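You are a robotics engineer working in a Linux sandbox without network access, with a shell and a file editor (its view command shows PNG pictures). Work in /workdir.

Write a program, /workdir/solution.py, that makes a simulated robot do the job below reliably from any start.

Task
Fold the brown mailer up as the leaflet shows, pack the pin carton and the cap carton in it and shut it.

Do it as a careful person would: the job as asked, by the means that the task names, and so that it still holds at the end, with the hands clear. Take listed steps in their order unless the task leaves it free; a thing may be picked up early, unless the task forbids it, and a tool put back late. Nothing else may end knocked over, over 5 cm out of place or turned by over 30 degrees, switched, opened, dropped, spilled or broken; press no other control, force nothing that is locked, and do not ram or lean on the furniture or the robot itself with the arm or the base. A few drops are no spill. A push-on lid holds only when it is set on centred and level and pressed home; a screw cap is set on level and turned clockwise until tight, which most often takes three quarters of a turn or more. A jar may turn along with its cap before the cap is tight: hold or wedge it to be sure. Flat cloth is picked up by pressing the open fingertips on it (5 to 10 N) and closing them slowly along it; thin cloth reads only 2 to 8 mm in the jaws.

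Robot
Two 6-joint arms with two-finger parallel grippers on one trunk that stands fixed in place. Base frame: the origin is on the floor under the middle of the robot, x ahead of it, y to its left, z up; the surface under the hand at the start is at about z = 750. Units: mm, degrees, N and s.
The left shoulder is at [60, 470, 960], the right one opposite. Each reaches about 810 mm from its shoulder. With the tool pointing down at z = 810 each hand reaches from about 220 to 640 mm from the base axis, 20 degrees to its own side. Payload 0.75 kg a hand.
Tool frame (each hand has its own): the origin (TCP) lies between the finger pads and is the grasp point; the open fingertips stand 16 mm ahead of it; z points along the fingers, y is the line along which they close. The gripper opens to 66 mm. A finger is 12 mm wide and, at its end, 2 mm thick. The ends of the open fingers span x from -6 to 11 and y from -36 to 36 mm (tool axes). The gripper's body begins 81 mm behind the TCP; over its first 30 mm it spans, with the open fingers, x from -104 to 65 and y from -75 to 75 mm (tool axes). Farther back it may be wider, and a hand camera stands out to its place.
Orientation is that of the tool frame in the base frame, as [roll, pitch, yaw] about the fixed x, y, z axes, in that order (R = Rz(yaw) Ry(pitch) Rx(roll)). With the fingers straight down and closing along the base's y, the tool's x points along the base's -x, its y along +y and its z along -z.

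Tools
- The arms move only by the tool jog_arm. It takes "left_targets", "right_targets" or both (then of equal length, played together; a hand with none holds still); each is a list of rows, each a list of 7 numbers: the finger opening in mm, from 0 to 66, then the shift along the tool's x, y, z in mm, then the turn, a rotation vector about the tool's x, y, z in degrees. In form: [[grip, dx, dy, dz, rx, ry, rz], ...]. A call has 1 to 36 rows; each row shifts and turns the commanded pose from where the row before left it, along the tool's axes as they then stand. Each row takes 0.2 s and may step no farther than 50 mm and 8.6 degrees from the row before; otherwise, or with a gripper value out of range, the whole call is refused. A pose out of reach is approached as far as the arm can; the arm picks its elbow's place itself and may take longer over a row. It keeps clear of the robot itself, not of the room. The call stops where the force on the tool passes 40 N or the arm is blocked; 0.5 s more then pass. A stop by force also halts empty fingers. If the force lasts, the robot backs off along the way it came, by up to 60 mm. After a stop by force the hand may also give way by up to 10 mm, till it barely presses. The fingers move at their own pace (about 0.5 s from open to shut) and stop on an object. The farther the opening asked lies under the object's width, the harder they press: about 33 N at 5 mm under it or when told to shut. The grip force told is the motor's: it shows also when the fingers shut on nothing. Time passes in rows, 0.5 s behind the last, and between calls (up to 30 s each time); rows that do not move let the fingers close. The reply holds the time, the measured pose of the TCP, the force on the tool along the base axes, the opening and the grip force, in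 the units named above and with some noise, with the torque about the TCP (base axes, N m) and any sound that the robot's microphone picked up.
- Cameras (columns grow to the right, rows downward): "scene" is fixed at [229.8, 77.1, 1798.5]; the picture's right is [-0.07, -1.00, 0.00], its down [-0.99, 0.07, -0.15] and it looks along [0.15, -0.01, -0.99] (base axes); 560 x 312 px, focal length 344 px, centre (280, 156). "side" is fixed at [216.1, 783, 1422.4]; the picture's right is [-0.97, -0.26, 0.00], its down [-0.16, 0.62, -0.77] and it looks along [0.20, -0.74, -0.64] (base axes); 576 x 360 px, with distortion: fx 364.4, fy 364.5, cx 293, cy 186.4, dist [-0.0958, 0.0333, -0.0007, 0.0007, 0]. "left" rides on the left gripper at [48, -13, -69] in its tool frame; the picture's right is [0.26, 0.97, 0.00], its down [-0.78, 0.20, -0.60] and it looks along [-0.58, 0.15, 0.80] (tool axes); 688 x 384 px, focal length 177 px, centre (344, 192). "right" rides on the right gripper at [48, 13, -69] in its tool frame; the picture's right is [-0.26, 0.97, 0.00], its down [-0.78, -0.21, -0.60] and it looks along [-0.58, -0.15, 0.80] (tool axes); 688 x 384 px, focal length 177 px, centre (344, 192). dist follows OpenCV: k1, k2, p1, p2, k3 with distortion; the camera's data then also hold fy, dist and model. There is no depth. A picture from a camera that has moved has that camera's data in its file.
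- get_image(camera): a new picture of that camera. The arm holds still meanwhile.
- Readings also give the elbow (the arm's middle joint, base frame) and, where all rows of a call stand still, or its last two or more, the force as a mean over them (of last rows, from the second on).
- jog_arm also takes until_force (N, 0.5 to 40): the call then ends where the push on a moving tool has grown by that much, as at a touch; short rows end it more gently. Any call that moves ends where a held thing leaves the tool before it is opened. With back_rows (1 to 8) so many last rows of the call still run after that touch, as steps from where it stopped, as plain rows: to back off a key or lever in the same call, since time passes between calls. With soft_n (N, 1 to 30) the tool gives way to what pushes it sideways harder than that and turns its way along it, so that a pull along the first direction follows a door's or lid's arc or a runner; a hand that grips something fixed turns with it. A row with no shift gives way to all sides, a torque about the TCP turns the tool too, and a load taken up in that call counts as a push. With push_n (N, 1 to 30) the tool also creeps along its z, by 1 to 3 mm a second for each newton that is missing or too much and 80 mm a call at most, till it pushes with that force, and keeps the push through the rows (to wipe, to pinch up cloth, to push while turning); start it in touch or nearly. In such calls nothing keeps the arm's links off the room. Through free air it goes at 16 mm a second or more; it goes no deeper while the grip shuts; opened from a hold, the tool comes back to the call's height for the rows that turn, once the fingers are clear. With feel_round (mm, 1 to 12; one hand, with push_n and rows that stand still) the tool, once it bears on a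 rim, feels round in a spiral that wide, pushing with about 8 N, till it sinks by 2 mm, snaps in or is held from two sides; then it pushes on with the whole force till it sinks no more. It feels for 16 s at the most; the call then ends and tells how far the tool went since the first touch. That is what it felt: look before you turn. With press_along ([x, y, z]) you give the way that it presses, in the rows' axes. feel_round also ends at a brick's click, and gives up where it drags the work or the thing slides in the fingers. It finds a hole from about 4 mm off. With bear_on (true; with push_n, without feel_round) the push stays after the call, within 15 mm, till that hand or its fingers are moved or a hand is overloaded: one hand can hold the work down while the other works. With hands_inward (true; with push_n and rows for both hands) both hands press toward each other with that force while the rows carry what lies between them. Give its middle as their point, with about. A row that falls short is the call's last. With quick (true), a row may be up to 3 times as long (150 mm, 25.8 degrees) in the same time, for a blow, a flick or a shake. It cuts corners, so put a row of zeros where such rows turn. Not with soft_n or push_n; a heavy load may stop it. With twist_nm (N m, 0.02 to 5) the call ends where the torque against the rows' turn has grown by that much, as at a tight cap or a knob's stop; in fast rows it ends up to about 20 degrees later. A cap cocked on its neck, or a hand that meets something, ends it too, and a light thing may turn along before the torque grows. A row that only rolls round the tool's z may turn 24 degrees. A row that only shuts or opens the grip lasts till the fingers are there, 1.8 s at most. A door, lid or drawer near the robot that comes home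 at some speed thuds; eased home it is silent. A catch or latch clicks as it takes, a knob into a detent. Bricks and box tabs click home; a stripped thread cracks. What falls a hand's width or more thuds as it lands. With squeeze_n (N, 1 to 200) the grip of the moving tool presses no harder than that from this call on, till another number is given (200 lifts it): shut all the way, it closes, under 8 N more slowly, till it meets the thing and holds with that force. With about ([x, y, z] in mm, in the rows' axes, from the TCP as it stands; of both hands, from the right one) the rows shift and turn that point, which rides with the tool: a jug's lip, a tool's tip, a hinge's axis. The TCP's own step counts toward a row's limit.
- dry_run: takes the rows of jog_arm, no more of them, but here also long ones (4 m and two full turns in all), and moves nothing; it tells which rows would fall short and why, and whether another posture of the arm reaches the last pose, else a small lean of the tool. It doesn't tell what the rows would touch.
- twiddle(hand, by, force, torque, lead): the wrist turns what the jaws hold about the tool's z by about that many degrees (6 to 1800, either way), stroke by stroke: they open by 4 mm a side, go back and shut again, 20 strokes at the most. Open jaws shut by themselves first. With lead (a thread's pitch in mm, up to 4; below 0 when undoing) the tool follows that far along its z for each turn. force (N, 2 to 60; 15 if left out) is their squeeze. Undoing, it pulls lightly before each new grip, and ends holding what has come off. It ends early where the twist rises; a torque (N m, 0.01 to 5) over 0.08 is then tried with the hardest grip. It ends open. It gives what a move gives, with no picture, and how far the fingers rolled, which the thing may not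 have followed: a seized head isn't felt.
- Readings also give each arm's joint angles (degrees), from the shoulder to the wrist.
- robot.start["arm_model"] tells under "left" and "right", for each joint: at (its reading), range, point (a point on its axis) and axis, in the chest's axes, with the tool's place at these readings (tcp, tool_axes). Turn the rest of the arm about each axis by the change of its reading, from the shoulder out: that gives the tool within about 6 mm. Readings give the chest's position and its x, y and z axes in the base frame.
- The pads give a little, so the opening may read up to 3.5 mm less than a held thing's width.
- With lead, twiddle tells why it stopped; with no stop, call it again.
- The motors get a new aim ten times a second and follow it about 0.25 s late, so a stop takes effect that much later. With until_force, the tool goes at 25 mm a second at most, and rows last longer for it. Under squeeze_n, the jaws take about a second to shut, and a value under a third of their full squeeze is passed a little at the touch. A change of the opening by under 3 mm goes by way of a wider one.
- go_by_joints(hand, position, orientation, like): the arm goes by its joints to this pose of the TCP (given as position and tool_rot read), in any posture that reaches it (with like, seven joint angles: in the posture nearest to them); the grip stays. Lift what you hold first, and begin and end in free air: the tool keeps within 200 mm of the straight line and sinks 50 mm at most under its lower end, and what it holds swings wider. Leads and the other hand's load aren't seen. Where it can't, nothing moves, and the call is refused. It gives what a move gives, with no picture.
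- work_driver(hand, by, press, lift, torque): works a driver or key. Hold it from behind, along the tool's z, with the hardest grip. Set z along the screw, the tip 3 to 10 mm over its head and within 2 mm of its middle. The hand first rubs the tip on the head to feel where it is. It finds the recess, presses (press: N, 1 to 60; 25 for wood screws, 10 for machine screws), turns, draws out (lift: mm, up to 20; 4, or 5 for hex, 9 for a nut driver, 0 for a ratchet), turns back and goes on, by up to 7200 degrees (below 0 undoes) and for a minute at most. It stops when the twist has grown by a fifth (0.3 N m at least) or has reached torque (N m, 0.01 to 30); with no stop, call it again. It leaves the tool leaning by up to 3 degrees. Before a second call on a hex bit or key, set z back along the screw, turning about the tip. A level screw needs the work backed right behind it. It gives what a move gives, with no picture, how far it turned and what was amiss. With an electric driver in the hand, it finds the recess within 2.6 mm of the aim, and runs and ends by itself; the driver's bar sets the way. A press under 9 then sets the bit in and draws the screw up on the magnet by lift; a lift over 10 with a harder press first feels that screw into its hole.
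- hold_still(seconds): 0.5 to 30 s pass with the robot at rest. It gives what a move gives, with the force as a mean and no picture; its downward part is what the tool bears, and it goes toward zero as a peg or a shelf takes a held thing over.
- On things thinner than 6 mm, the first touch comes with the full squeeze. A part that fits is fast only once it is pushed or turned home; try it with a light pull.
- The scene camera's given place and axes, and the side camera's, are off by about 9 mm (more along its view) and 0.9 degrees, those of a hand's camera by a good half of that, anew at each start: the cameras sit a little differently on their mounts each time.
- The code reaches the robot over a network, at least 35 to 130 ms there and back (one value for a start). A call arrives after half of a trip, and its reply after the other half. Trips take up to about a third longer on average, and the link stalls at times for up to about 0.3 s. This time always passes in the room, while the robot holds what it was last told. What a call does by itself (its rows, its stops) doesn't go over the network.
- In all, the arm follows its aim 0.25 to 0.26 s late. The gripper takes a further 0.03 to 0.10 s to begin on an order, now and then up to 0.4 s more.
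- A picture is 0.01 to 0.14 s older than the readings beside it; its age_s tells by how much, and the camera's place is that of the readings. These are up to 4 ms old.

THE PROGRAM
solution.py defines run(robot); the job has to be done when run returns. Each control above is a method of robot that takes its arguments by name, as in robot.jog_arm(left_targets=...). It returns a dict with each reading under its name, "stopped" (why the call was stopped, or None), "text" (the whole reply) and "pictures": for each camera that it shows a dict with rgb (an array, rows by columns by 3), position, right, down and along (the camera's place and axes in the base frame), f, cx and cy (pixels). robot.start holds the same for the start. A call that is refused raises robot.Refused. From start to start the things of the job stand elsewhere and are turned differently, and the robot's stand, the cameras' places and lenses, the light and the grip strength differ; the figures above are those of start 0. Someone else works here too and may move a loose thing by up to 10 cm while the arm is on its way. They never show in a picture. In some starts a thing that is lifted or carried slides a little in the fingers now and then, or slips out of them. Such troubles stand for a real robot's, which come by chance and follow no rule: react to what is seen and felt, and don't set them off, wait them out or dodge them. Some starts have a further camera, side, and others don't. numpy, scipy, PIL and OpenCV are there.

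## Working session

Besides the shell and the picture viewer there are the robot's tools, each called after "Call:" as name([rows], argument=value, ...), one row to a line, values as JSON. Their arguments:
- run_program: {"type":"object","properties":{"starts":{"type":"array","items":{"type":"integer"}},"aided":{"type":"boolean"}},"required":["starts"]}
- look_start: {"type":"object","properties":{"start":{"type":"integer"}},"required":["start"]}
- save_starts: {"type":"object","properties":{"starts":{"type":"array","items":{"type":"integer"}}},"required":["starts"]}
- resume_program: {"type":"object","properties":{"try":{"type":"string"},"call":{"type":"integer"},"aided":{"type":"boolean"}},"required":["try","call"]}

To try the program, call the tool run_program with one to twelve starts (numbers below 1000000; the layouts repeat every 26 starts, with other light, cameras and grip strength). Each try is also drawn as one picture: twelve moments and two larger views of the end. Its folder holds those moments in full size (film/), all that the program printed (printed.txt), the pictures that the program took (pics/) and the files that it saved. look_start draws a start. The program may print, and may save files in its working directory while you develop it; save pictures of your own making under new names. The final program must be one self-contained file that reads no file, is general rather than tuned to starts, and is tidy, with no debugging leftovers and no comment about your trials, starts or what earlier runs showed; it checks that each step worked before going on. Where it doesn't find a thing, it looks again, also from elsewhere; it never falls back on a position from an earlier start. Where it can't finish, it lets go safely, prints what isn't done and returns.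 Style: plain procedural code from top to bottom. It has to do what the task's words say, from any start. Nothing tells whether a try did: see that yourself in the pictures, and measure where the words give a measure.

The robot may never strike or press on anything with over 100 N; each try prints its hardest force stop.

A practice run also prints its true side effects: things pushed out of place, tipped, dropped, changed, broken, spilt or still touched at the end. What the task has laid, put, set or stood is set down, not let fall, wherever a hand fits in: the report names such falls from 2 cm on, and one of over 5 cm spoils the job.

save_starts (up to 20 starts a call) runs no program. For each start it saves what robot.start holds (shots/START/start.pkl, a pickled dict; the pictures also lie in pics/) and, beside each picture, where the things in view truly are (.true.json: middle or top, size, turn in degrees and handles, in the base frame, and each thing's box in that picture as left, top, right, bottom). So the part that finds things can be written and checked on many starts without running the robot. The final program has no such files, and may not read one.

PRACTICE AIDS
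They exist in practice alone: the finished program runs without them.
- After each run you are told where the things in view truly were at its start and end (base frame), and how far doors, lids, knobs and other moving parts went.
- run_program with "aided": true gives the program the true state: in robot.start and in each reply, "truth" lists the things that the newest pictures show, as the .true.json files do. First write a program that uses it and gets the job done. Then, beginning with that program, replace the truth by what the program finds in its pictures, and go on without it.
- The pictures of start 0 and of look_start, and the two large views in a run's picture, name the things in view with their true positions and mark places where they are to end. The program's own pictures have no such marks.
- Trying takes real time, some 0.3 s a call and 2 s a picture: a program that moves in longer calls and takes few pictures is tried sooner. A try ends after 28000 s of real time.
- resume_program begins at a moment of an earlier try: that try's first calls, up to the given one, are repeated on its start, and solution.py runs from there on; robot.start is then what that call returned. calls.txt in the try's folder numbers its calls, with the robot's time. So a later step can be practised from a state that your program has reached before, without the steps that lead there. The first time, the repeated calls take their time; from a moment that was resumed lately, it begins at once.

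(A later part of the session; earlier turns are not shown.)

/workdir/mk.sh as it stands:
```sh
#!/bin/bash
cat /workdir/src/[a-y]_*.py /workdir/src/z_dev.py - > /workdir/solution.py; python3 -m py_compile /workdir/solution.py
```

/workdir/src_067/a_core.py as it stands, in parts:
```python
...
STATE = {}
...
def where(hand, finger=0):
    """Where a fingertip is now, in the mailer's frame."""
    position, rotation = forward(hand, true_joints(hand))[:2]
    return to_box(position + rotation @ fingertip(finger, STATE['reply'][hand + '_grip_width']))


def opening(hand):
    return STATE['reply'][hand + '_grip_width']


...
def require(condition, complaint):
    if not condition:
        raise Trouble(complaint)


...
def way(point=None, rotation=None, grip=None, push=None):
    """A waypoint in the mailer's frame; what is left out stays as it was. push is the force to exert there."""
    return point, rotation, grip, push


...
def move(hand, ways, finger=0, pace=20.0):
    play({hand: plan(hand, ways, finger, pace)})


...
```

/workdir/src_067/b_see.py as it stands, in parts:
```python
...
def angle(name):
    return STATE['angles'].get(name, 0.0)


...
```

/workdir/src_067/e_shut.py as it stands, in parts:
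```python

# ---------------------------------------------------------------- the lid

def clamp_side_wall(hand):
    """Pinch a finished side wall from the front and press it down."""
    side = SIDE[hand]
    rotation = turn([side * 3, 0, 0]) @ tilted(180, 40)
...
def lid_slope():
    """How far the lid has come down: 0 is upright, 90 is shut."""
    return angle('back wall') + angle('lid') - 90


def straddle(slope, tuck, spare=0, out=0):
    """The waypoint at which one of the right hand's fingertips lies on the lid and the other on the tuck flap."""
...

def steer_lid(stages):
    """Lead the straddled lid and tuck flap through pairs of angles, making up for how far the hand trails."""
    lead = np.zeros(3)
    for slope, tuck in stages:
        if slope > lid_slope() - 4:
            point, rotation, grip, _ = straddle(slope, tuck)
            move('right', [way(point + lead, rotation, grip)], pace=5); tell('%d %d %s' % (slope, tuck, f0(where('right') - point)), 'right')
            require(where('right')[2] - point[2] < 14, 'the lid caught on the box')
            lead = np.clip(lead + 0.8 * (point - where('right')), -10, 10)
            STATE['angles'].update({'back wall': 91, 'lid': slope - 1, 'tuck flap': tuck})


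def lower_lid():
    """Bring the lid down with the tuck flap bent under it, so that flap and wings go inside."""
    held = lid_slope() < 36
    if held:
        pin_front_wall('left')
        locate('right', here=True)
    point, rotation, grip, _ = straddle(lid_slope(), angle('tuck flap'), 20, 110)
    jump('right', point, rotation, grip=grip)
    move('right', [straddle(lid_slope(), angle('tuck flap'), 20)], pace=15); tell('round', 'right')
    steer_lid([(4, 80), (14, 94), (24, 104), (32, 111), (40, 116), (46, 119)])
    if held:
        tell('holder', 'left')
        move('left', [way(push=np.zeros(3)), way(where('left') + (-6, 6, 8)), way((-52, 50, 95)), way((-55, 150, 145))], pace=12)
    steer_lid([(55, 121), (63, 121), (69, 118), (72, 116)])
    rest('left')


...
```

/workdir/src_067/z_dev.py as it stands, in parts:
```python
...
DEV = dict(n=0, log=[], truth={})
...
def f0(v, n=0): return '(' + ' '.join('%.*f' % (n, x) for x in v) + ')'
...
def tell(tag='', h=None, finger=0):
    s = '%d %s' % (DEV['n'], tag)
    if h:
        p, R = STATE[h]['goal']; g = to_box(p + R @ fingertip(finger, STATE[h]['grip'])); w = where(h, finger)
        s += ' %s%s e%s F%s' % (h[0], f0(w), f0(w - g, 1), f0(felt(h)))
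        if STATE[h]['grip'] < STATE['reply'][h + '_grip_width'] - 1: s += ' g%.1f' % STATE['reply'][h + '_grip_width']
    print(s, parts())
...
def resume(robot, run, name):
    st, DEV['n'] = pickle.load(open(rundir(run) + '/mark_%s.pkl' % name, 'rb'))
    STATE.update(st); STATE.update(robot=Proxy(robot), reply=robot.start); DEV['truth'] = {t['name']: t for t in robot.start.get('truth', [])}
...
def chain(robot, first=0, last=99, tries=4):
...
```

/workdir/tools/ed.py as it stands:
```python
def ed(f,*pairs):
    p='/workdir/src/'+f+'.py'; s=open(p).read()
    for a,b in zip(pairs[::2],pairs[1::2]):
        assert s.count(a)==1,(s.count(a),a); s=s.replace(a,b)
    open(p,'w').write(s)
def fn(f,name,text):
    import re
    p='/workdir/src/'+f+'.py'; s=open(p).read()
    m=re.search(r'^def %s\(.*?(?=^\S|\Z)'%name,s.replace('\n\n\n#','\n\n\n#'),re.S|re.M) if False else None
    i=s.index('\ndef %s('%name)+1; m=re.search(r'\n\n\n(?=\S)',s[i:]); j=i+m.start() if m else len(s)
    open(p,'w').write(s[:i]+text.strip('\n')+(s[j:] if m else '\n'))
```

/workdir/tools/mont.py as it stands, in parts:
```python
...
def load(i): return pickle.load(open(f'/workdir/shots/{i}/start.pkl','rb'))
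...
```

```bash
cd /workdir && python3 - <<'E'
import pickle,glob,collections,re
cnt=collections.Counter()
for d in sorted(glob.glob('runs/067_*')):
    L=open(d+'/log.txt').read().split('\n')
    for i,l in enumerate(L):
        if ' lost ' in l:
            j=i+1
            while ' lost ' in L[j] or L[j].startswith('   #'): j+=1
            cnt[re.sub(r' [lr]?\(.*','',L[j].split(' ',1)[1])]+=1
print(cnt)
log=pickle.load(open('runs/067_start13/log.pkl','rb'))
for n,k,st,r in log:
    if 438<=n<=454: print(n,k,r['t'],r['stopped'],r['right_grip_width'],r['right_gripper_force'],round(st['right']['grip'],1),r['left_position'],r['left_ft_force'])
E
grep -n -i 'mass\|weigh' shots/0/pics/*scene.true.json | head; tail -30 runs/067_start13/calls.txt | cut -c1-150 | head -5; cat /tmp/m5.py | head -40; cat tools/mock.py | head -80
```

```text
Counter({'comb': 13, '32 111': 6, '46 119': 5, '24 104': 1, '55 121': 1, 'peg': 1})
438 jog_arm 1071.3 None 65.9 0.0 66.0 [350.1, 37.2, 821.7] [0.7, -0.2, 13.7]
439 jog_arm 1073.1 None 50.8 0.6 50.7 [350.2, 37.2, 821.6] [-0.1, 0.7, 14.1]
440 jog_arm 1075.9 None 44.0 2.8 45.5 [350.3, 37.2, 821.6] [0.1, -0.5, 14.6]
441 jog_arm 1077.6 stopped in row 6 (right hand): the held thing left the tool; the commanded pose is now the measured one 40.2 1.8 41.5 [350.2, 36.7, 821.8] [0.0, -0.5, 0.1]
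442 go_by_joints 1078.4 None 39.5 2.5 41.5 [349.3, 37.9, 819.6] [0.2, 0.2, 12.5]
443 go_by_joints 1079.7 None 40.1 2.7 41.5 [349.3, 37.9, 819.6] [1.8, 0.0, 12.2]
444 jog_arm 1081.3 None 39.2 3.0 41.5 [348.9, 38.0, 819.5] [2.4, -1.9, 10.3]
445 jog_arm 1083.1 stopped in row 6 (right hand): the held thing left the tool; the commanded pose is now the measured one 38.5 1.8 38.4 [348.2, 37.4, 819.8] [0.4, -0.7, 0.8]
446 go_by_joints 1083.9 None 38.5 1.6 38.4 [348.0, 37.5, 819.5] [0.9, -0.4, 11.3]
447 go_by_joints 1084.7 None 38.5 1.0 38.4 [348.1, 37.5, 819.6] [0.6, -1.6, 11.2]
448 jog_arm 1087.0 None 39.5 2.1 36.1 [347.7, 37.4, 819.6] [1.1, -1.0, 12.2]
449 jog_arm 1088.6 None 32.6 3.2 34.7 [347.7, 37.3, 819.8] [0.9, -1.9, 13.4]
450 jog_arm 1094.2 None 32.8 2.6 34.7 [334.2, 167.7, 905.8] [1.0, -0.4, -2.0]
451 jog_arm 1096.9 None 34.2 2.0 33.8 [334.3, 167.7, 906.0] [-0.1, -0.7, -1.8]
452 jog_arm 1099.3 None 26.1 5.0 33.8 [334.3, 167.6, 906.2] [0.2, -0.9, -1.0]
453 jog_arm 1100.7 None 39.1 21.7 35.2 [334.3, 167.6, 906.3] [0.7, -0.4, -1.4]
454 jog_arm 1101.8 None 39.1 16.5 36.1 [334.4, 167.8, 906.2] [0.5, -0.4, -1.9]
467 1145.5 s go_by_joints
468 1149.9 s jog_arm
469 1150.0 s get_image
470 1150.0 s get_image
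471 1158.4 s jog_arm
def opening(h): return {'carton':STATE[h]['grip']+5}.get(STATE[h]['holds'],max(8,STATE[h]['grip']))
LOCK={**side_wall('left',90,82,98),**side_wall('right',90,82,98),'front wall':89,'back wall':87,**{s+' %s ear'%e:88 for s in SIDE for e in('back','front')}}
for x in (385,403):
  print('-- flaps',x); setup((x,0,0),LOCK); ONLY='JUMP'; fold_flaps('left'); fold_flaps('right'); ONLY=None
  print('-- shut'); setup((x,0,0),{**LOCK,'left wing':88,'right wing':88,'tuck flap':72}); locate('right'); lower_lid(); press_lid()
import sys,glob,traceback
from scipy.spatial import cKDTree
exec(open('/workdir/tools/clear.py').read())
for f in sorted(glob.glob('/workdir/src/[c-y]_*.py')): exec(compile(open(f).read(),f,'exec'))
class Fake:
    Refused=RuntimeError
    def rep(s): return dict(stopped=None,text='',**{h+'_grip_width':max(1.8,STATE[h]['grip']) for h in SIDE},**{h+'_ft_force':[0,0,0] for h in SIDE})
    def __getattr__(s,k): return lambda **kw: s.rep()
def locate(hand=None,unsure=(),here=False):
    if hand and not here: jump(hand, *LOOK(hand), grip=66)
    return 0.1
LOOK=lambda hand:((10, 225 * SIDE[hand], 200), own(hand, 90, 50, 90))
def take(n): return None
def choose(v,c): STATE['angles'].update(c[0])
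def opening(h): return {'carton':STATE[h]['grip']+5}.get(STATE[h]['holds'],max(8,STATE[h]['grip']))
def holding(h): return True
def after(name,fn):
    f=globals()[name]
    def g(*a):
        r=f(*a); fn(*a); return r
    globals()[name]=g
def lock_fix(h): STATE['locked'].add(h)
after('lock_side_wall',lock_fix)
after('swing_front_wall',lambda *a: STATE['angles'].update({'front wall':88}))
FOOT=[]
def true_joints(h): return inverse(h,*STATE[h]['goal'])
def tell(*a): pass
def f0(*a): return ''
pic=mark=tell
BOD={}
def pts(hand,p,R,g):
    g=int(round(g/4)*4)
    if g not in BOD: BOD[g]={k:v[::2] for k,v in body(g).items()}
    B={k:v@R.T+p for k,v in BOD[g].items()}
    P=forward(hand,inverse(hand,p,R))[2]; ball=np.vstack([np.eye(3),-np.eye(3)])*35
    B['arm']=(np.linspace(P[3],P[2],8)[:,None]+ball).reshape(-1,3)
    return {k:(v-[*STATE['box'][:2],TABLE])@box_axes() for k,v in B.items()}
ONLY=None; LIM=8; SKIP=set()
def DEVHOOK(hand,st,finger):
    arm=STATE[hand]; kind='move'
    if finger is None:
        kind='JUMP'; q0=true_joints(hand); S=[(*forward(hand,q0+(st-q0)*t)[:2],arm['grip']) for t in np.linspace(0,1,14)]
    else: S=[s[:3] for s in st][::max(1,len(st)//14)]+[st[-1][:3]]
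    o=OTHER[hand]; T=cKDTree(np.vstack(list(pts(o,*STATE[o]['goal'],STATE[o]['grip']).values())))
    poses=panel_poses(STATE['angles']); hit={}; qs=[]
    for i,(p,R,g) in enumerate(S):
        qs.append(inverse(hand,p,R))
        for k,P in pts(hand,p,R,g).items():
            low=P[P[:,2]<28]; FOOT.append((low@box_axes().T)[:,:2]+STATE['box'][:2])
            def note(n,d,lim):
                key=(k[0] if k[0] in 'tf' else k)+'/'+n
                if d<lim and d<hit.get(key,(99,))[0]: hit[key]=(d,i)
            if k[0] not in'tf' or kind=='JUMP': note('table',P[:,2].min(),LIM)
            W=P@box_axes().T+[*STATE['box'][:2],0]; note('robot',np.hypot(np.maximum(W[:,0]-180,0),np.maximum(W[:,2]-105,0)).min(),32)
            note('OTHER',T.query(P)[0].min(),25)
            for n,ol in OUTLINES.items():
                if poses[n][0][2,2]>.999 and abs(poses[n][1][2])<1 or n in SKIP: continue
                note(n.replace('left ','L').replace('right ','R'),plate_dist((P-poses[n][1])@poses[n][0],ol).min(),LIM if kind=='move' else 20)
    qs=np.array(qs); w=[]
    if qs[:,2].min()<35: w.append('q3=%d'%qs[:,2].min())
    if abs(qs[:,3]).max()>158: w.append('q5=%d'%abs(qs[:,3]).max())
    if qs[:,4].min()<16 or qs[:,4].max()>112: w.append('q6=%d..%d'%(qs[:,4].min(),qs[:,4].max()))
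    if abs(qs[:,5]).max()>158: w.append('q7=%d'%abs(qs[:,5]).max())
    fr=[f for f in traceback.extract_stack() if '/src/' in f.filename]
    if ONLY and kind!=ONLY: hit={k:v for k,v in hit.items() if k.split('/')[1] in('robot','OTHER')}
    if hit or w: print('>'.join('%s:%d'%(f.name,f.lineno) for f in fr[-2:]),hand[0],kind,*w,'; '.join('%s %d@%d'%(k,*v) for k,v in hit.items()))
def setup(box,angles={},**hands):
    STATE.clear(); STATE.update(robot=Fake(),box=np.zeros(3),angles=dict(angles),locking=None,locked=set())
    for h in SIDE:
        R=tilted(0,0); g=(to_base((300,520*SIDE[h],230))-R@fingertip(0,0),R)
        STATE[h]=dict(offsets=np.zeros(6),aim=g,goal=g,grip=66.,push=np.zeros(3),holds=None)
    STATE['box']=np.array(box,float)
    for h,(p,R,g) in hands.items():
        R=box_axes()@R; G=(to_base(p)-R@fingertip(0,g),R); STATE[h].update(aim=G,goal=G,grip=g)
    STATE['reply']=STATE['robot'].rep()
exec(sys.stdin.read())
```

```bash
cd /workdir && python3 - <<'E'
import pickle,glob,collections,re
for d in sorted(glob.glob('runs/067_*')):
    L=open(d+'/log.txt').read().split('\n')
    ns=[int(l.split()[0]) for l in L if re.match(r'\d+ (round r.*tuck|72 116)',l)]
    ns=[int(l.split()[0]) for l in L if re.match(r'\d+ (4 80|72 116)',l)]
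    if not ns: continue
    log=pickle.load(open(d+'/log.pkl','rb'))
    s=d[9:]+': '
    for n,k,st,r in log:
        if ns[0]<n<=ns[1] and k=='jog_arm':
            t={x['name']:x for x in r['truth']}.get('brown mailer tuck flap',{}).get('now',0)
            s+='%s%.0f/%.0f/%.0fN/%d  '%('*' if r['stopped'] else '',st['right']['grip'],r['right_grip_width'],r['right_gripper_force'],t)
    print(s)
E
grep -n 'jog_arm' runs/067_start13/calls.txt | tail -1; ls runs/067_start13 | head; python3 - <<'E'
import pickle
r,_=pickle.load(open('/workdir/runs/067_start13/p436_right.pkl','rb'))
print([t for t in r['truth']][:3])
E
```

```text
start10: 46/46/0N/96  41/45/1N/111  *38/40/3N/114  38/38/4N/122  36/37/2N/126  35/35/3N/129  35/35/3N/129  34/33/4N/138  34/33/4N/140  35/35/3N/137  36/36/2N/135  
start12: 46/44/2N/103  41/42/1N/109  38/39/4N/118  36/37/4N/121  *35/36/1N/121  35/39/2N/123  34/33/2N/132  34/34/3N/129  35/34/4N/127  36/37/4N/121  
start13: 46/44/3N/103  *41/40/2N/109  41/39/3N/119  *38/38/2N/123  36/40/2N/125  35/33/3N/135  35/33/3N/140  34/34/2N/141  34/26/5N/146  35/39/22N/113  36/39/16N/113  
start14: 46/45/0N/92  41/34/6N/118  *38/39/3N/110  36/36/4N/115  *35/35/4N/120  35/35/2N/120  *34/36/3N/117  34/33/4N/120  35/36/1N/112  36/36/1N/104  
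start17: 46/44/3N/100  41/45/1N/104  38/42/1N/109  36/36/3N/116  *35/35/2N/117  35/34/3N/115  35/34/3N/115  34/34/4N/118  34/34/2N/114  35/34/2N/112  36/35/2N/106  
start18: 46/45/0N/96  41/41/2N/109  38/38/2N/114  36/39/2N/115  *35/38/2N/119  35/35/1N/128  34/34/2N/131  34/34/2N/130  35/36/2N/127  36/34/4N/128  
start20: 46/46/1N/98  41/39/3N/113  *38/42/1N/114  36/34/3N/124  35/37/5N/121  35/35/2N/126  34/35/3N/133  34/35/2N/133  35/32/4N/135  36/34/3N/133  
start22: 46/42/4N/101  41/42/1N/109  *38/42/0N/116  36/34/3N/127  *35/38/1N/120  35/35/1N/137  34/34/2N/140  34/34/2N/140  35/32/4N/142  36/36/2N/136  
start3: 46/45/0N/99  41/42/1N/109  *38/43/1N/109  36/35/3N/125  35/33/5N/129  35/33/4N/132  34/32/4N/136  34/32/4N/135  35/35/1N/130  36/35/2N/129  
start5: 46/48/1N/93  41/41/0N/104  38/38/1N/110  36/34/4N/122  35/33/4N/123  35/38/2N/119  34/32/4N/130  34/33/2N/129  35/36/3N/123  36/34/3N/123  
start7: 46/44/2N/96  41/41/3N/104  38/38/1N/109  36/36/2N/112  35/38/2N/111  35/35/3N/114  34/34/1N/112  34/35/2N/108  35/34/1N/105  36/35/0N/101  
494:494 1232.5 s jog_arm
calls.txt
film
film.png
log.pkl
log.txt
mark_s0.pkl
mark_s1.pkl
mark_s10.pkl
mark_s11.pkl
mark_s12.pkl
[{'name': 'brown mailer', 'centre': [389.0, 3.0, 751.0], 'size': [176.0, 103.0, 3.0], 'yaw': -89.0, 'tilt': 0, 'foot_top_z': [750.0, 753.0]}, {'name': 'pin carton', 'centre': [390.0, 37.0, 761.0], 'size': [80.0, 54.0, 17.0], 'yaw': -1.0, 'tilt': 0, 'foot_top_z': [753.0, 770.0]}, {'name': 'brown mailer inside', 'top': [393.0, 3.0, 753.0], 'size': [132.0, 76.0], 'yaw': -89.0}]
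```

```bash
cd /workdir && grep -h 'mark s12' runs/067_start{13,22,18,5}/log.txt && grep -h 'mark s7' runs/067_start1/log.txt && python3 - <<'E'
exec(open('/workdir/tools/ed.py').read())
fn('e_shut','steer_lid','''
def steer_lid(slopes):
    """Lead the pinched corner of lid and tuck flap along its arc, making up for how far the hand trails."""
    lead = np.zeros(3)
    for slope in slopes:
        if slope > lid_slope() - 4:
            point, rotation = straddle(slope, TUCKED)[:2]
            move('right', [way(point + lead, rotation)], pace=5); tell('%d %s w%.1f' % (slope, f0(where('right') - point), opening('right')), 'right')
            require(where('right')[2] - point[2] < 14, 'the lid caught on the box')
            lead = np.clip(lead + 0.8 * (point - where('right')), -10, 10)
            STATE['angles'].update({'back wall': 91, 'lid': slope - 1, 'tuck flap': TUCKED})
''')
ed('e_shut',"""    steer_lid([(4, 80), (14, 94), (24, 104), (32, 111), (40, 116), (46, 119)])
""","""    start = max(6, lid_slope())
    move('right', [straddle(start, angle('tuck flap') + 8), straddle(start, TUCKED)], pace=9); tell('pinched w%.1f' % opening('right'), 'right')
    steer_lid([8, 18, 28, 38, 47])
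""","    steer_lid([(55, 121), (63, 121), (69, 118), (72, 116)])","    steer_lid([55, 63, 70])",
"# ---------------------------------------------------------------- the lid\n","# ---------------------------------------------------------------- the lid\n\nTUCKED = 114                                                # the tuck flap's angle at which it just clears the front wall\n\n")
E
./mk.sh <<'E'
def trial(robot):
    import os
    x=robot.start['t']
    run={1056:'67.13'}
    best=min(glob.glob('/workdir/runs/067_*'),key=lambda d:min([abs(r[3]['t']-x)+abs(r[3]['left_position'][0]-robot.start['left_position'][0]) for r in pickle.load(open(d+'/log.pkl','rb'))]))
    resume(robot,'67.'+best.split('start')[1],'s12'); DEV['hide']=('ear','outer','inner','top')
    chain(robot,13,99,1)
E
```

```text
== mark s12 call 423
== mark s12 call 402
== mark s12 call 383
== mark s12 call 413
== mark s7 call 269
```

Call:
resume_program(try="067_start13", call=423, aided=true)

```text
start 13: the program ran to its end; ended at 1086 s after 17 calls; force stops 0; side effects: none; picture: runs/068_start13/film.png
truly, at the start (base frame, mm): brown mailer middle [347.0, -62.0, 751.0], turned -83.0 degrees; pin carton middle [370.0, 231.0, 758.0], turned 174.0 degrees; brown mailer inside top [351.0, -61.0, 753.0], turned -83.0 degrees; cap carton middle [527.0, -260.0, 759.0], turned -106.0 degrees; brown mailer left front ear middle [254.0, 35.0, 751.0], turned to -0.0 degrees (shut 90.0, open 0.0); brown mailer left outer wall middle [332.0, 55.0, 751.0], turned to -0.0 degrees (shut 90.0, open 0.0); brown mailer left wall top middle [328.0, 88.0, 751.0], turned to -0.0 degrees (shut 90.0, open 0.0); brown mailer left inner wall middle [324.0, 120.0, 751.0], turned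 to -0.0 degrees (shut 90.0, open 0.0); brown mailer right front ear middle [282.0, -178.0, 751.0], turned to -0.0 degrees (shut 90.0, open 0.0); brown mailer front wall middle [267.0, -72.0, 751.0], turned to 0.0 degrees (shut 90.0, open 0.0); brown mailer left back ear middle [412.0, 55.0, 751.0], turned to 0.0 degrees (shut 90.0, open 0.0); brown mailer right outer wall middle [362.0, -179.0, 751.0], turned to -0.0 degrees (shut 90.0, open 0.0); brown mailer right wall top middle [366.0, -211.0, 751.0], turned to -0.0 degrees (shut 90.0, open 0.0); brown mailer right inner wall middle [370.0, -243.0, 751.0], turned to -0.0 degrees (shut 90.0, open 0.0); brown mailer back wall middle [427.0, -51.0, 751.0], turned to -0.0 degrees (shut 90.0, open 0.0); brown mailer right back ear middle [440.0, -158.0, 751.0], turned to 0.0 degrees (shut 90.0, open 0.0)
truly, at the end (base frame, mm): brown mailer middle [391.0, 3.0, 751.0], turned -86.0 degrees; pin carton middle [392.0, 38.0, 761.0], turned 3.0 degrees; brown mailer inside top [395.0, 4.0, 753.0], turned -86.0 degrees; cap carton middle [393.0, -26.0, 762.0], turned 4.0 degrees; green plug middle [345.0, -605.0, 757.0], turned -90.0 degrees; red plug middle [417.0, -605.0, 757.0], turned -90.0 degrees; white plug middle [381.0, -683.0, 757.0], turned -90.0 degrees; black plug middle [489.0, -603.0, 757.0], turned -90.0 degrees; blue plug middle [453.0, -685.0, 757.0], turned -90.0 degrees; yellow plug middle [525.0, -685.0, 757.0], turned -90.0 degrees
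truly, parts that move: brown mailer left front ear turns from 90 (shut) to 0 (open) degrees: -0 at the start, -13 to 147 on the way, 89.4 at the end; brown mailer left outer wall turns from 90 (shut) to 0 (open) degrees: -0 at the start, -0.1 to 90.4 on the way, 89.6 at the end; brown mailer left wall top turns from 90 (shut) to 0 (open) degrees: -0 at the start, -0.6 to 99 on the way, 80 at the end; brown mailer left inner wall turns from 90 (shut) to 0 (open) degrees: -0 at the start, -0.4 to 111.5 on the way, 99.1 at the end; brown mailer right front ear turns from 90 (shut) to 0 (open) degrees: -0 at the start, -13 to 142.4 on the way, 89.4 at the end; brown mailer front wall turns from 90 (shut) to 0 (open) degrees: 0 at the start, 0 to 141.1 on the way, 88.6 at the end; brown mailer left back ear turns from 90 (shut) to 0 (open) degrees: 0 at the start, -28 to 141.7 on the way, 89.4 at the end; brown mailer right outer wall turns from 90 (shut) to 0 (open) degrees: -0 at the start, -1.6 to 90.4 on the way, 89.6 at the end
SUMMARY step 13 t 1086.3 real 43 ['13:the right hand cannot reach there'] [-1 131 1 y-33]
```

Call:
resume_program(try="067_start22", call=402, aided=true)

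```text
start 22: the program ran to its end; ended at 1100 s after 40 calls; force stops 0; side effects: none; picture: runs/069_start22/film.png
truly, at the start (base frame, mm): brown mailer middle [370.0, -129.0, 751.0], turned -109.0 degrees; pin carton middle [535.0, 178.0, 758.0], turned 156.0 degrees; brown mailer inside top [374.0, -130.0, 753.0], turned -109.0 degrees; cap carton middle [441.0, -466.0, 759.0], turned -136.0 degrees; brown mailer right back ear middle [410.0, -256.0, 751.0], turned to 0.0 degrees (shut 90.0, open 0.0); brown mailer right inner wall middle [310.0, -301.0, 751.0], turned to -0.0 degrees (shut 90.0, open 0.0); brown mailer right lid wing middle [490.0, -274.0, 751.0], turned to 0.0 degrees (shut 90.0, open 0.0); brown mailer left front ear middle [330.0, -1.0, 751.0], turned to -0.0 degrees (shut 90.0, open 0.0); brown mailer right wall top middle [321.0, -271.0, 751.0], turned to -0.0 degrees (shut 90.0, open 0.0); brown mailer right outer wall middle [332.0, -240.0, 751.0], turned to -0.0 degrees (shut 90.0, open 0.0); brown mailer front wall middle [294.0, -102.0, 751.0], turned to 0.0 degrees (shut 90.0, open 0.0); brown mailer left outer wall middle [409.0, -17.0, 751.0], turned to -0.0 degrees (shut 90.0, open 0.0); brown mailer left wall top middle [420.0, 14.0, 751.0], turned to -0.0 degrees (shut 90.0, open 0.0); brown mailer left inner wall middle [430.0, 44.0, 751.0], turned to -0.0 degrees (shut 90.0, open 0.0); brown mailer lid middle [522.0, -181.0, 751.0], turned to -0.0 degrees (shut 90.0, open 0.0); brown mailer back wall middle [447.0, -155.0, 751.0], turned to -0.0 degrees (shut 90.0, open 0.0)
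truly, at the end (base frame, mm): brown mailer middle [398.0, 1.0, 751.0], turned -90.0 degrees; pin carton middle [397.0, 35.0, 761.0], turned 1.0 degrees; brown mailer inside top [402.0, 1.0, 753.0], turned -90.0 degrees; cap carton middle [398.0, -33.0, 762.0], turned -1.0 degrees; green plug middle [345.0, -655.0, 757.0], turned -90.0 degrees; red plug middle [417.0, -655.0, 757.0], turned -90.0 degrees; black plug middle [489.0, -653.0, 757.0], turned -90.0 degrees; white plug middle [381.0, -733.0, 757.0], turned -90.0 degrees; blue plug middle [453.0, -735.0, 757.0], turned -90.0 degrees; yellow plug middle [525.0, -735.0, 757.0], turned -90.0 degrees
truly, parts that move: brown mailer right back ear turns from 90 (shut) to 0 (open) degrees: 0 at the start, -37.8 to 142.7 on the way, 89.5 at the end; brown mailer right inner wall turns from 90 (shut) to 0 (open) degrees: -0 at the start, -0.2 to 112.6 on the way, 100 at the end; brown mailer right lid wing turns from 90 (shut) to 0 (open) degrees: 0 at the start, -11.5 to 155.8 on the way, 89.3 at the end; brown mailer left front ear turns from 90 (shut) to 0 (open) degrees: -0 at the start, -8.7 to 145.3 on the way, 89.4 at the end; brown mailer right wall top turns from 90 (shut) to 0 (open) degrees: -0 at the start, -0.6 to 98.5 on the way, 79.2 at the end; brown mailer right outer wall turns from 90 (shut) to 0 (open) degrees: -0 at the start, -1.6 to 90.4 on the way, 89.6 at the end; brown mailer front wall turns from 90 (shut) to 0 (open) degrees: 0 at the start, 0 to 139 on the way, 85.1 at the end; brown mailer left outer wall turns from 90 (shut) to 0 (open) degrees: -0 at the start, -0.1 to 90.4 on the way, 89.6 at the end
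SUMMARY step 13 t 1100.3 real 164  [2 1 1 y0]
```

Call:
resume_program(try="067_start18", call=383, aided=true)

```text
start 18: the program ran to its end; ended at 992 s after 10 calls; force stops 0; side effects: none; picture: runs/070_start18/film.png
truly, at the start (base frame, mm): brown mailer middle [378.0, 11.0, 751.0], turned -61.0 degrees; pin carton middle [554.0, 363.0, 758.0], turned 123.0 degrees; brown mailer inside top [381.0, 13.0, 753.0], turned -61.0 degrees; cap carton middle [473.0, -344.0, 759.0], turned 52.0 degrees; brown mailer right front ear middle [360.0, -122.0, 751.0], turned to -0.0 degrees (shut 90.0, open 0.0); brown mailer front wall middle [307.0, -28.0, 751.0], turned to 0.0 degrees (shut 90.0, open 0.0); brown mailer right outer wall middle [435.0, -92.0, 751.0], turned to -0.0 degrees (shut 90.0, open 0.0); brown mailer left back ear middle [395.0, 143.0, 751.0], turned to 0.0 degrees (shut 90.0, open 0.0); brown mailer right wall top middle [451.0, -121.0, 751.0], turned to -0.0 degrees (shut 90.0, open 0.0); brown mailer left wall top middle [304.0, 143.0, 751.0], turned to -0.0 degrees (shut 90.0, open 0.0); brown mailer left inner wall middle [289.0, 171.0, 751.0], turned to -0.0 degrees (shut 90.0, open 0.0); brown mailer left outer wall middle [320.0, 114.0, 751.0], turned to -0.0 degrees (shut 90.0, open 0.0); brown mailer left lid wing middle [470.0, 175.0, 751.0], turned to 0.0 degrees (shut 90.0, open 0.0); brown mailer right inner wall middle [466.0, -149.0, 751.0], turned to -0.0 degrees (shut 90.0, open 0.0); brown mailer right back ear middle [499.0, -45.0, 751.0], turned to 0.0 degrees (shut 90.0, open 0.0); brown mailer back wall middle [449.0, 50.0, 751.0], turned to -0.0 degrees (shut 90.0, open 0.0)
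truly, at the end (base frame, mm): brown mailer middle [353.0, -18.0, 751.0], turned -92.0 degrees; pin carton middle [357.0, 9.0, 761.0], turned -1.0 degrees; brown mailer inside top [357.0, -18.0, 753.0], turned -92.0 degrees; cap carton middle [473.0, -344.0, 759.0], turned 52.0 degrees; green plug middle [345.0, -505.0, 757.0], turned -90.0 degrees; white plug middle [381.0, -583.0, 757.0], turned -90.0 degrees; red plug middle [417.0, -505.0, 757.0], turned -90.0 degrees; blue plug middle [453.0, -585.0, 757.0], turned -90.0 degrees; black plug middle [489.0, -503.0, 757.0], turned -90.0 degrees; yellow plug middle [525.0, -585.0, 757.0], turned -90.0 degrees; brown mailer right inner wall middle [347.0, -200.0, 752.0], turned to 0.4 degrees (shut 90.0, open 0.0); brown mailer right wall top middle [348.0, -169.0, 752.0], turned to 0.4 degrees (shut 90.0, open 0.0); brown mailer right lid wing middle [395.0, -117.0, 860.0], turned to 7.2 degrees (shut 90.0, open 0.0)
truly, parts that move: brown mailer right front ear turns from 90 (shut) to 0 (open) degrees: -0 at the start, -10.4 to 145.6 on the way, 85.7 at the end; brown mailer front wall turns from 90 (shut) to 0 (open) degrees: 0 at the start, 0 to 139.9 on the way, 82.1 at the end; brown mailer right outer wall turns from 90 (shut) to 0 (open) degrees: -0 at the start, -1.5 to 0.6 on the way, -0 at the end; brown mailer left back ear turns from 90 (shut) to 0 (open) degrees: 0 at the start, -44.9 to 146.9 on the way, 86.8 at the end; brown mailer right wall top turns from 90 (shut) to 0 (open) degrees: -0 at the start, -0.7 to 0.4 on the way, 0.4 at the end; brown mailer left wall top turns from 90 (shut) to 0 (open) degrees: -0 at the start, -8 to 99.1 on the way, 56.5 at the end; brown mailer left inner wall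 turns from 90 (shut) to 0 (open) degrees: -0 at the start, -8.4 to 106.7 on the way, 58.2 at the end; brown mailer left outer wall turns from 90 (shut) to 0 (open) degrees: -0 at the start, -0.1 to 90.4 on the way, 21.3 at the end
SUMMARY step 13 t 992.3 real 21 ['13:the mailer is not seen as it should be'] [40 47 1 y-44] Rlidw=7
```

```bash
cd /workdir; for r in 068_start13 069_start22 070_start18; do echo "-- $r"; cat runs/$r/log.txt | cut -c1-170; done; ls runs/068_start13
```

```text
-- 068_start13
435 LOC s+r (471.0 -100.5 37.2) sh0.50 {b=68 f=88 Lbe=85 Lfe=85 Lin=98 Lout=90 Ltop=82 Lw=90 lid=91 Rbe=85 Rfe=85 Rin=98 Rout=90 Rtop=82 Rw=88 tuck=90} [-5 134 1 y-36] Ll
437 82 r(-11 -16 49) e(-17.8 -1.7 -14.8) F(-2 -1 0) [-1 131 1 y-34] Llidw=92 Rlidw=90 b=86 f=89 lid=-3 tuck=72
438 90 r(-17 -15 32) e(-23.0 -0.6 -25.2) F(-2 -0 0) [-1 131 1 y-33] Llidw=92 Rlidw=90 b=83 f=89 lid=-2 tuck=70
441 end [-1 131 1 y-33] Llidw=92 Rlidw=90 b=83 f=89 lid=-1 tuck=66
!! shut the lid: the right hand cannot reach there
441  [-1 131 1 y-33] Llidw=92 Rlidw=90 b=83 f=89 lid=-1 tuck=66
GAVE UP 13 shut the lid
-- 069_start22
408 LOC s+r (396.4 0.9 -0.3) sh0.87 {b=88 f=89 Lbe=85 Lfe=85 Lin=98 Lout=90 Ltop=82 Lw=86 Rbe=85 Rfe=85 Rin=98 Rout=90 Rtop=82 Rw=90 tuck=71} [2 2 1 y0] Llidw=90 Rlidw=89
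411 LOC s (395.1 0.9 -0.5) sh0.97 {b=88 f=88 tuck=71} [3 2 1 y1] Llidw=90 Rlidw=89 b=89 f=89 tuck=71
413 pinned l(-43 21 58) e(-0.9 0.7 0.2) F(3 -0 13) [4 1 1 y1] Llidw=90 b=89 f=89
415 LOC s+r (396.7 0.0 0.4) sh0.81 {b=88 f=88 Lbe=85 Lfe=85 Lin=98 Lout=90 Ltop=82 Lw=87 Rbe=85 Rfe=85 Rin=98 Rout=90 Rtop=82 Rw=90 tuck=72} [2 2 1 y0] Llidw=90 b=89 f=89
417 round r(45 -27 149) e(2.4 -1.8 -1.0) F(1 1 -1) [2 2 1 y0] Llidw=90 Rlidw=89 b=89 f=89 tuck=72
418 pinched w36.9 r(34 -27 144) e(3.4 -1.9 7.9) F(-3 -2 3) [2 2 1 y0] Llidw=90 Rlidw=89 b=91 f=88 lid=5 tuck=113
419 8 (4 -2 7) w36.9 r(32 -27 142) e(4.1 -1.8 6.6) F(-1 -2 3) [2 2 1 y0] Llidw=90 Rlidw=89 b=91 f=88 lid=6 tuck=116
420 18 (2 -0 2) w37.1 r(15 -25 132) e(5.3 -1.6 7.8) F(-1 -3 3) [2 2 1 y0] Llidw=90 Rlidw=89 b=91 f=88 lid=16 tuck=118
421 28 (1 1 1) w37.5 r(2 -24 123) e(5.5 -0.9 8.3) F(2 1 4) [2 2 1 y0] Llidw=90 Rlidw=89 b=91 f=88 lid=27 tuck=118
422 38 (1 1 0) w37.1 r(-7 -24 113) e(6.5 0.4 8.2) F(1 -1 5) [2 2 1 y0] Llidw=90 Rlidw=89 f=88 lid=37 tuck=119
423 47 (-1 1 -3) w37.6 r(-17 -24 100) e(5.8 1.5 4.9) F(2 1 2) [2 2 2 y0] Llidw=90 Rlidw=89 f=88 lid=49 tuck=119
423 holder l(-45 22 58) e(-1.3 0.6 0.1) F(-1 2 15) [2 2 2 y0] Llidw=90 Rlidw=89 f=88 lid=49 tuck=119
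425 lost r(-20 -23 97) e(1.5 1.9 3.5) F(0 -1 2) [1 2 1 y0] Llidw=90 Rlidw=89 b=91 f=88 lid=52 tuck=118
427 55 (2 2 4) w36.9 r(-20 -23 97) e(1.8 2.0 3.8) F(-0 1 2) [2 2 1 y0] Llidw=90 Rlidw=89 b=91 f=88 lid=51 tuck=118
428 63 (-1 1 0) w37.2 r(-26 -24 83) e(0.3 2.7 3.1) F(-1 2 1) [1 1 1 y0] Llidw=90 Rlidw=89 b=91 f=88 lid=62 tuck=114
429 70 (-1 0 1) w37.2 r(-29 -25 74) e(-1.0 3.0 3.7) F(-1 1 2) [1 1 1 y0] Llidw=90 Rlidw=89 b=91 f=88 lid=69 tuck=113
432 82 r(-14 -16 74) e(3.1 -2.1 5.1) F(-1 -3 2) [0 1 1 y-1] Llidw=90 Rlidw=89 b=91 f=85 lid=78 tuck=98
433 90 r(-18 -17 59) e(-1.0 -2.9 -2.5) F(-3 -3 2) [0 1 1 y-1] Llidw=90 Rlidw=89 b=91 f=85 lid=91 tuck=88
436 end [1 1 1 y0] Llidw=90 Rlidw=89 b=91 f=85 lid=92 tuck=88
439 LOC s+r (396.2 -0.5 -0.0) sh0.89 {b=91 f=85 Lbe=85 Lfe=85 Lin=98 Lout=90 Ltop=82 Lw=87 lid=88 Rbe=85 Rfe=85 Rin=98 Rout=90 Rtop=82 Rw=90 tuck=86} [2 1 1 y0] Llidw=90 
== mark s13 call 439
-- 070_start18
422 LOC s+r (354.1 -80.0 41.5) sh0.44 {b=81 f=87 Lbe=85 Lfe=85 Lin=98 Lout=90 Ltop=82 Lw=87 lid=89 Rbe=85 Rfe=85 Rin=98 Rout=90 Rtop=82 Rw=91 tuck=90} [40 47 1 y-44] Llid
!! shut the lid: the mailer is not seen as it should be
422  [40 47 1 y-44] Llidw=1 Rlidw=7 b=91 f=82 lid=2 tuck=76
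GAVE UP 13 shut the lid
calls.txt
film
film.png
log.pkl
log.txt
p434_scene.pkl
p435_right.pkl
pics
printed.txt
solution.py
```

```bash
cd /workdir && python3 - <<'E'
import glob,re
def ang(l,S):
    g=lambda k:int((re.search(r'\b'+S+k+r'=(-?\d+)',l) or [0,0])[1])
    return '%d/%d/%d'%(g('out'),g('top'),g('in'))
for d in sorted(glob.glob('runs/067_*')):
    L=open(d+'/log.txt').read().split('\n')
    on=False; s=''
    for l in L:
        if 'mark s6' in l: on=True
        if 'mark s8' in l: on=False
        if not on: continue
        m=re.match(r'\d+ (edge|peel|set|low|over|pinch|out|in) ([lr])\((\S+) (\S+) (\S+)\) e\((\S+) (\S+) (\S+)\) F\((\S+) (\S+) (\S+)\).*\[(\S+) (\S+) ',l)
        if m:
            S=m[2].upper(); sg=1 if S=='L' else -1; t=m[1]
            if t=='edge': s+=' |b%d'%(sg*int(m[4]))
            elif t=='low': s+=' low%d[%d]'%(sg*int(m[4]),sg*int(m[13]))
            elif t=='set': s+='>'+ang(l,S)
            elif t=='peel': s+=' '+ang(l,S)
            elif t=='over': s+=' OV '+ang(l,S)
            elif t=='pinch': s+=' P '+ang(l,S)
            elif t=='in': s+=' i'
        if 'mark s7' in l or l.startswith('!!'): s+='\n     '
    print(d[14:].ljust(4),s)
E
```

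```text
1     |b209 18/11/10>4/0/0 |b199 18/11/11>5/0/0 low208[0] OV 90/68/13 P 90/81/85 i
      |b209 12/14/13>0/0/0 |b208 0/0/0>0/0/0 low211[-4] OV 0/2/16
      |b196 11/11/29>0/4/17 |b195 10/10/27>0/4/17 low203[-2] OV 0/14/0
      |b194 5/20/26>0/16/22 |b196 5/20/26>0/16/22 low203[-3] OV 0/14/21
     
10    |b210 0/13/40>0/0/17 |b198 12/7/29>0/0/18 low203[-2] OV 90/52/36 P 90/89/74 i i
      |b209 19/10/9>5/0/0 |b198 20/9/9>6/0/0 low206[-1] OV 90/73/10 P 90/91/71 i
12    |b207 17/12/11>3/0/0 |b199 18/11/10>4/0/0 low209[2] OV 90/72/13 P 90/80/86 i
      |b209 16/14/13>4/0/0 |b198 23/9/8>7/0/0 low206[-4] OV 90/78/9 P 90/70/110 i
13    |b207 18/11/11>3/0/0 |b200 19/10/10>5/0/0 low208[1] OV 90/68/15 P 90/88/74 i
      |b209 20/10/9>5/0/0 |b199 22/8/7>7/0/0 low206[-2] OV 90/68/11 P 90/88/75 i
14    |b211 19/11/10>4/0/0 |b198 23/9/8>8/0/0 low207[1] OV 89/71/11 P 90/88/74 i
      |b208 0/13/36>0/0/16 |b198 11/7/28>0/0/17 low203[-5] OV 90/44/36 P 90/80/86 i i
17    |b210 17/11/10>3/0/0 |b208 20/10/9>6/0/0 low208[4] OV 90/70/11 P 90/69/111 i i
      |b207 0/11/38>0/0/17 |b195 11/7/29>0/0/18 low202[-9] OV 88/49/38 P 90/85/79 i
18    |b210 18/11/10>4/0/0 |b205 17/12/12>5/0/0 low208[-4] OV 90/70/14 P 90/79/88 i
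      |b210 18/11/10>4/0/0 |b204 18/11/10>4/0/0 low207[-1] OV 89/72/15 P 90/77/90 i
20    |b209 19/10/9>4/0/0 |b199 20/10/9>6/0/0 low206[-1] OV 90/70/10 P 90/89/74 i
      |b209 19/10/9>4/0/0 |b197 21/8/8>6/0/0 low206[-2] OV 90/74/9 P 90/69/111 i
22    |b208 18/10/10>3/0/0 |b202 19/10/9>5/0/0 low207[-1] OV 90/67/14 P 90/70/110 i i
      |b210 0/15/36>0/2/16 |b193 12/10/27>0/3/16 low202[-3] OV 90/52/32 P 90/85/80 i
3     |b206 17/11/10>2/0/0 |b204 18/9/8>4/0/0 low211[-8] OV 90/70/10 P 90/70/110 i i i
      |b208 18/10/10>4/0/0 |b204 20/9/8>6/0/0 low205[3] OV 90/71/8 P 90/69/111 i i
5     |b209 18/10/10>3/0/0 |b204 20/9/8>6/0/0 low206[-1] OV 89/73/10 P 90/71/109 i
      |b209 15/11/14>0/0/4 |b206 17/10/14>3/0/5 low208[-3] OV 89/63/22 P 90/69/111 i i
7     |b200 17/11/10>3/0/0 |b200 20/10/9>5/0/0 low208[3] OV 90/70/12 P 90/69/111 i
      |b208 0/10/42>0/0/19 |b195 11/6/30>0/0/20 low200[-6] OV 90/45/39 P 90/68/112 i i
```

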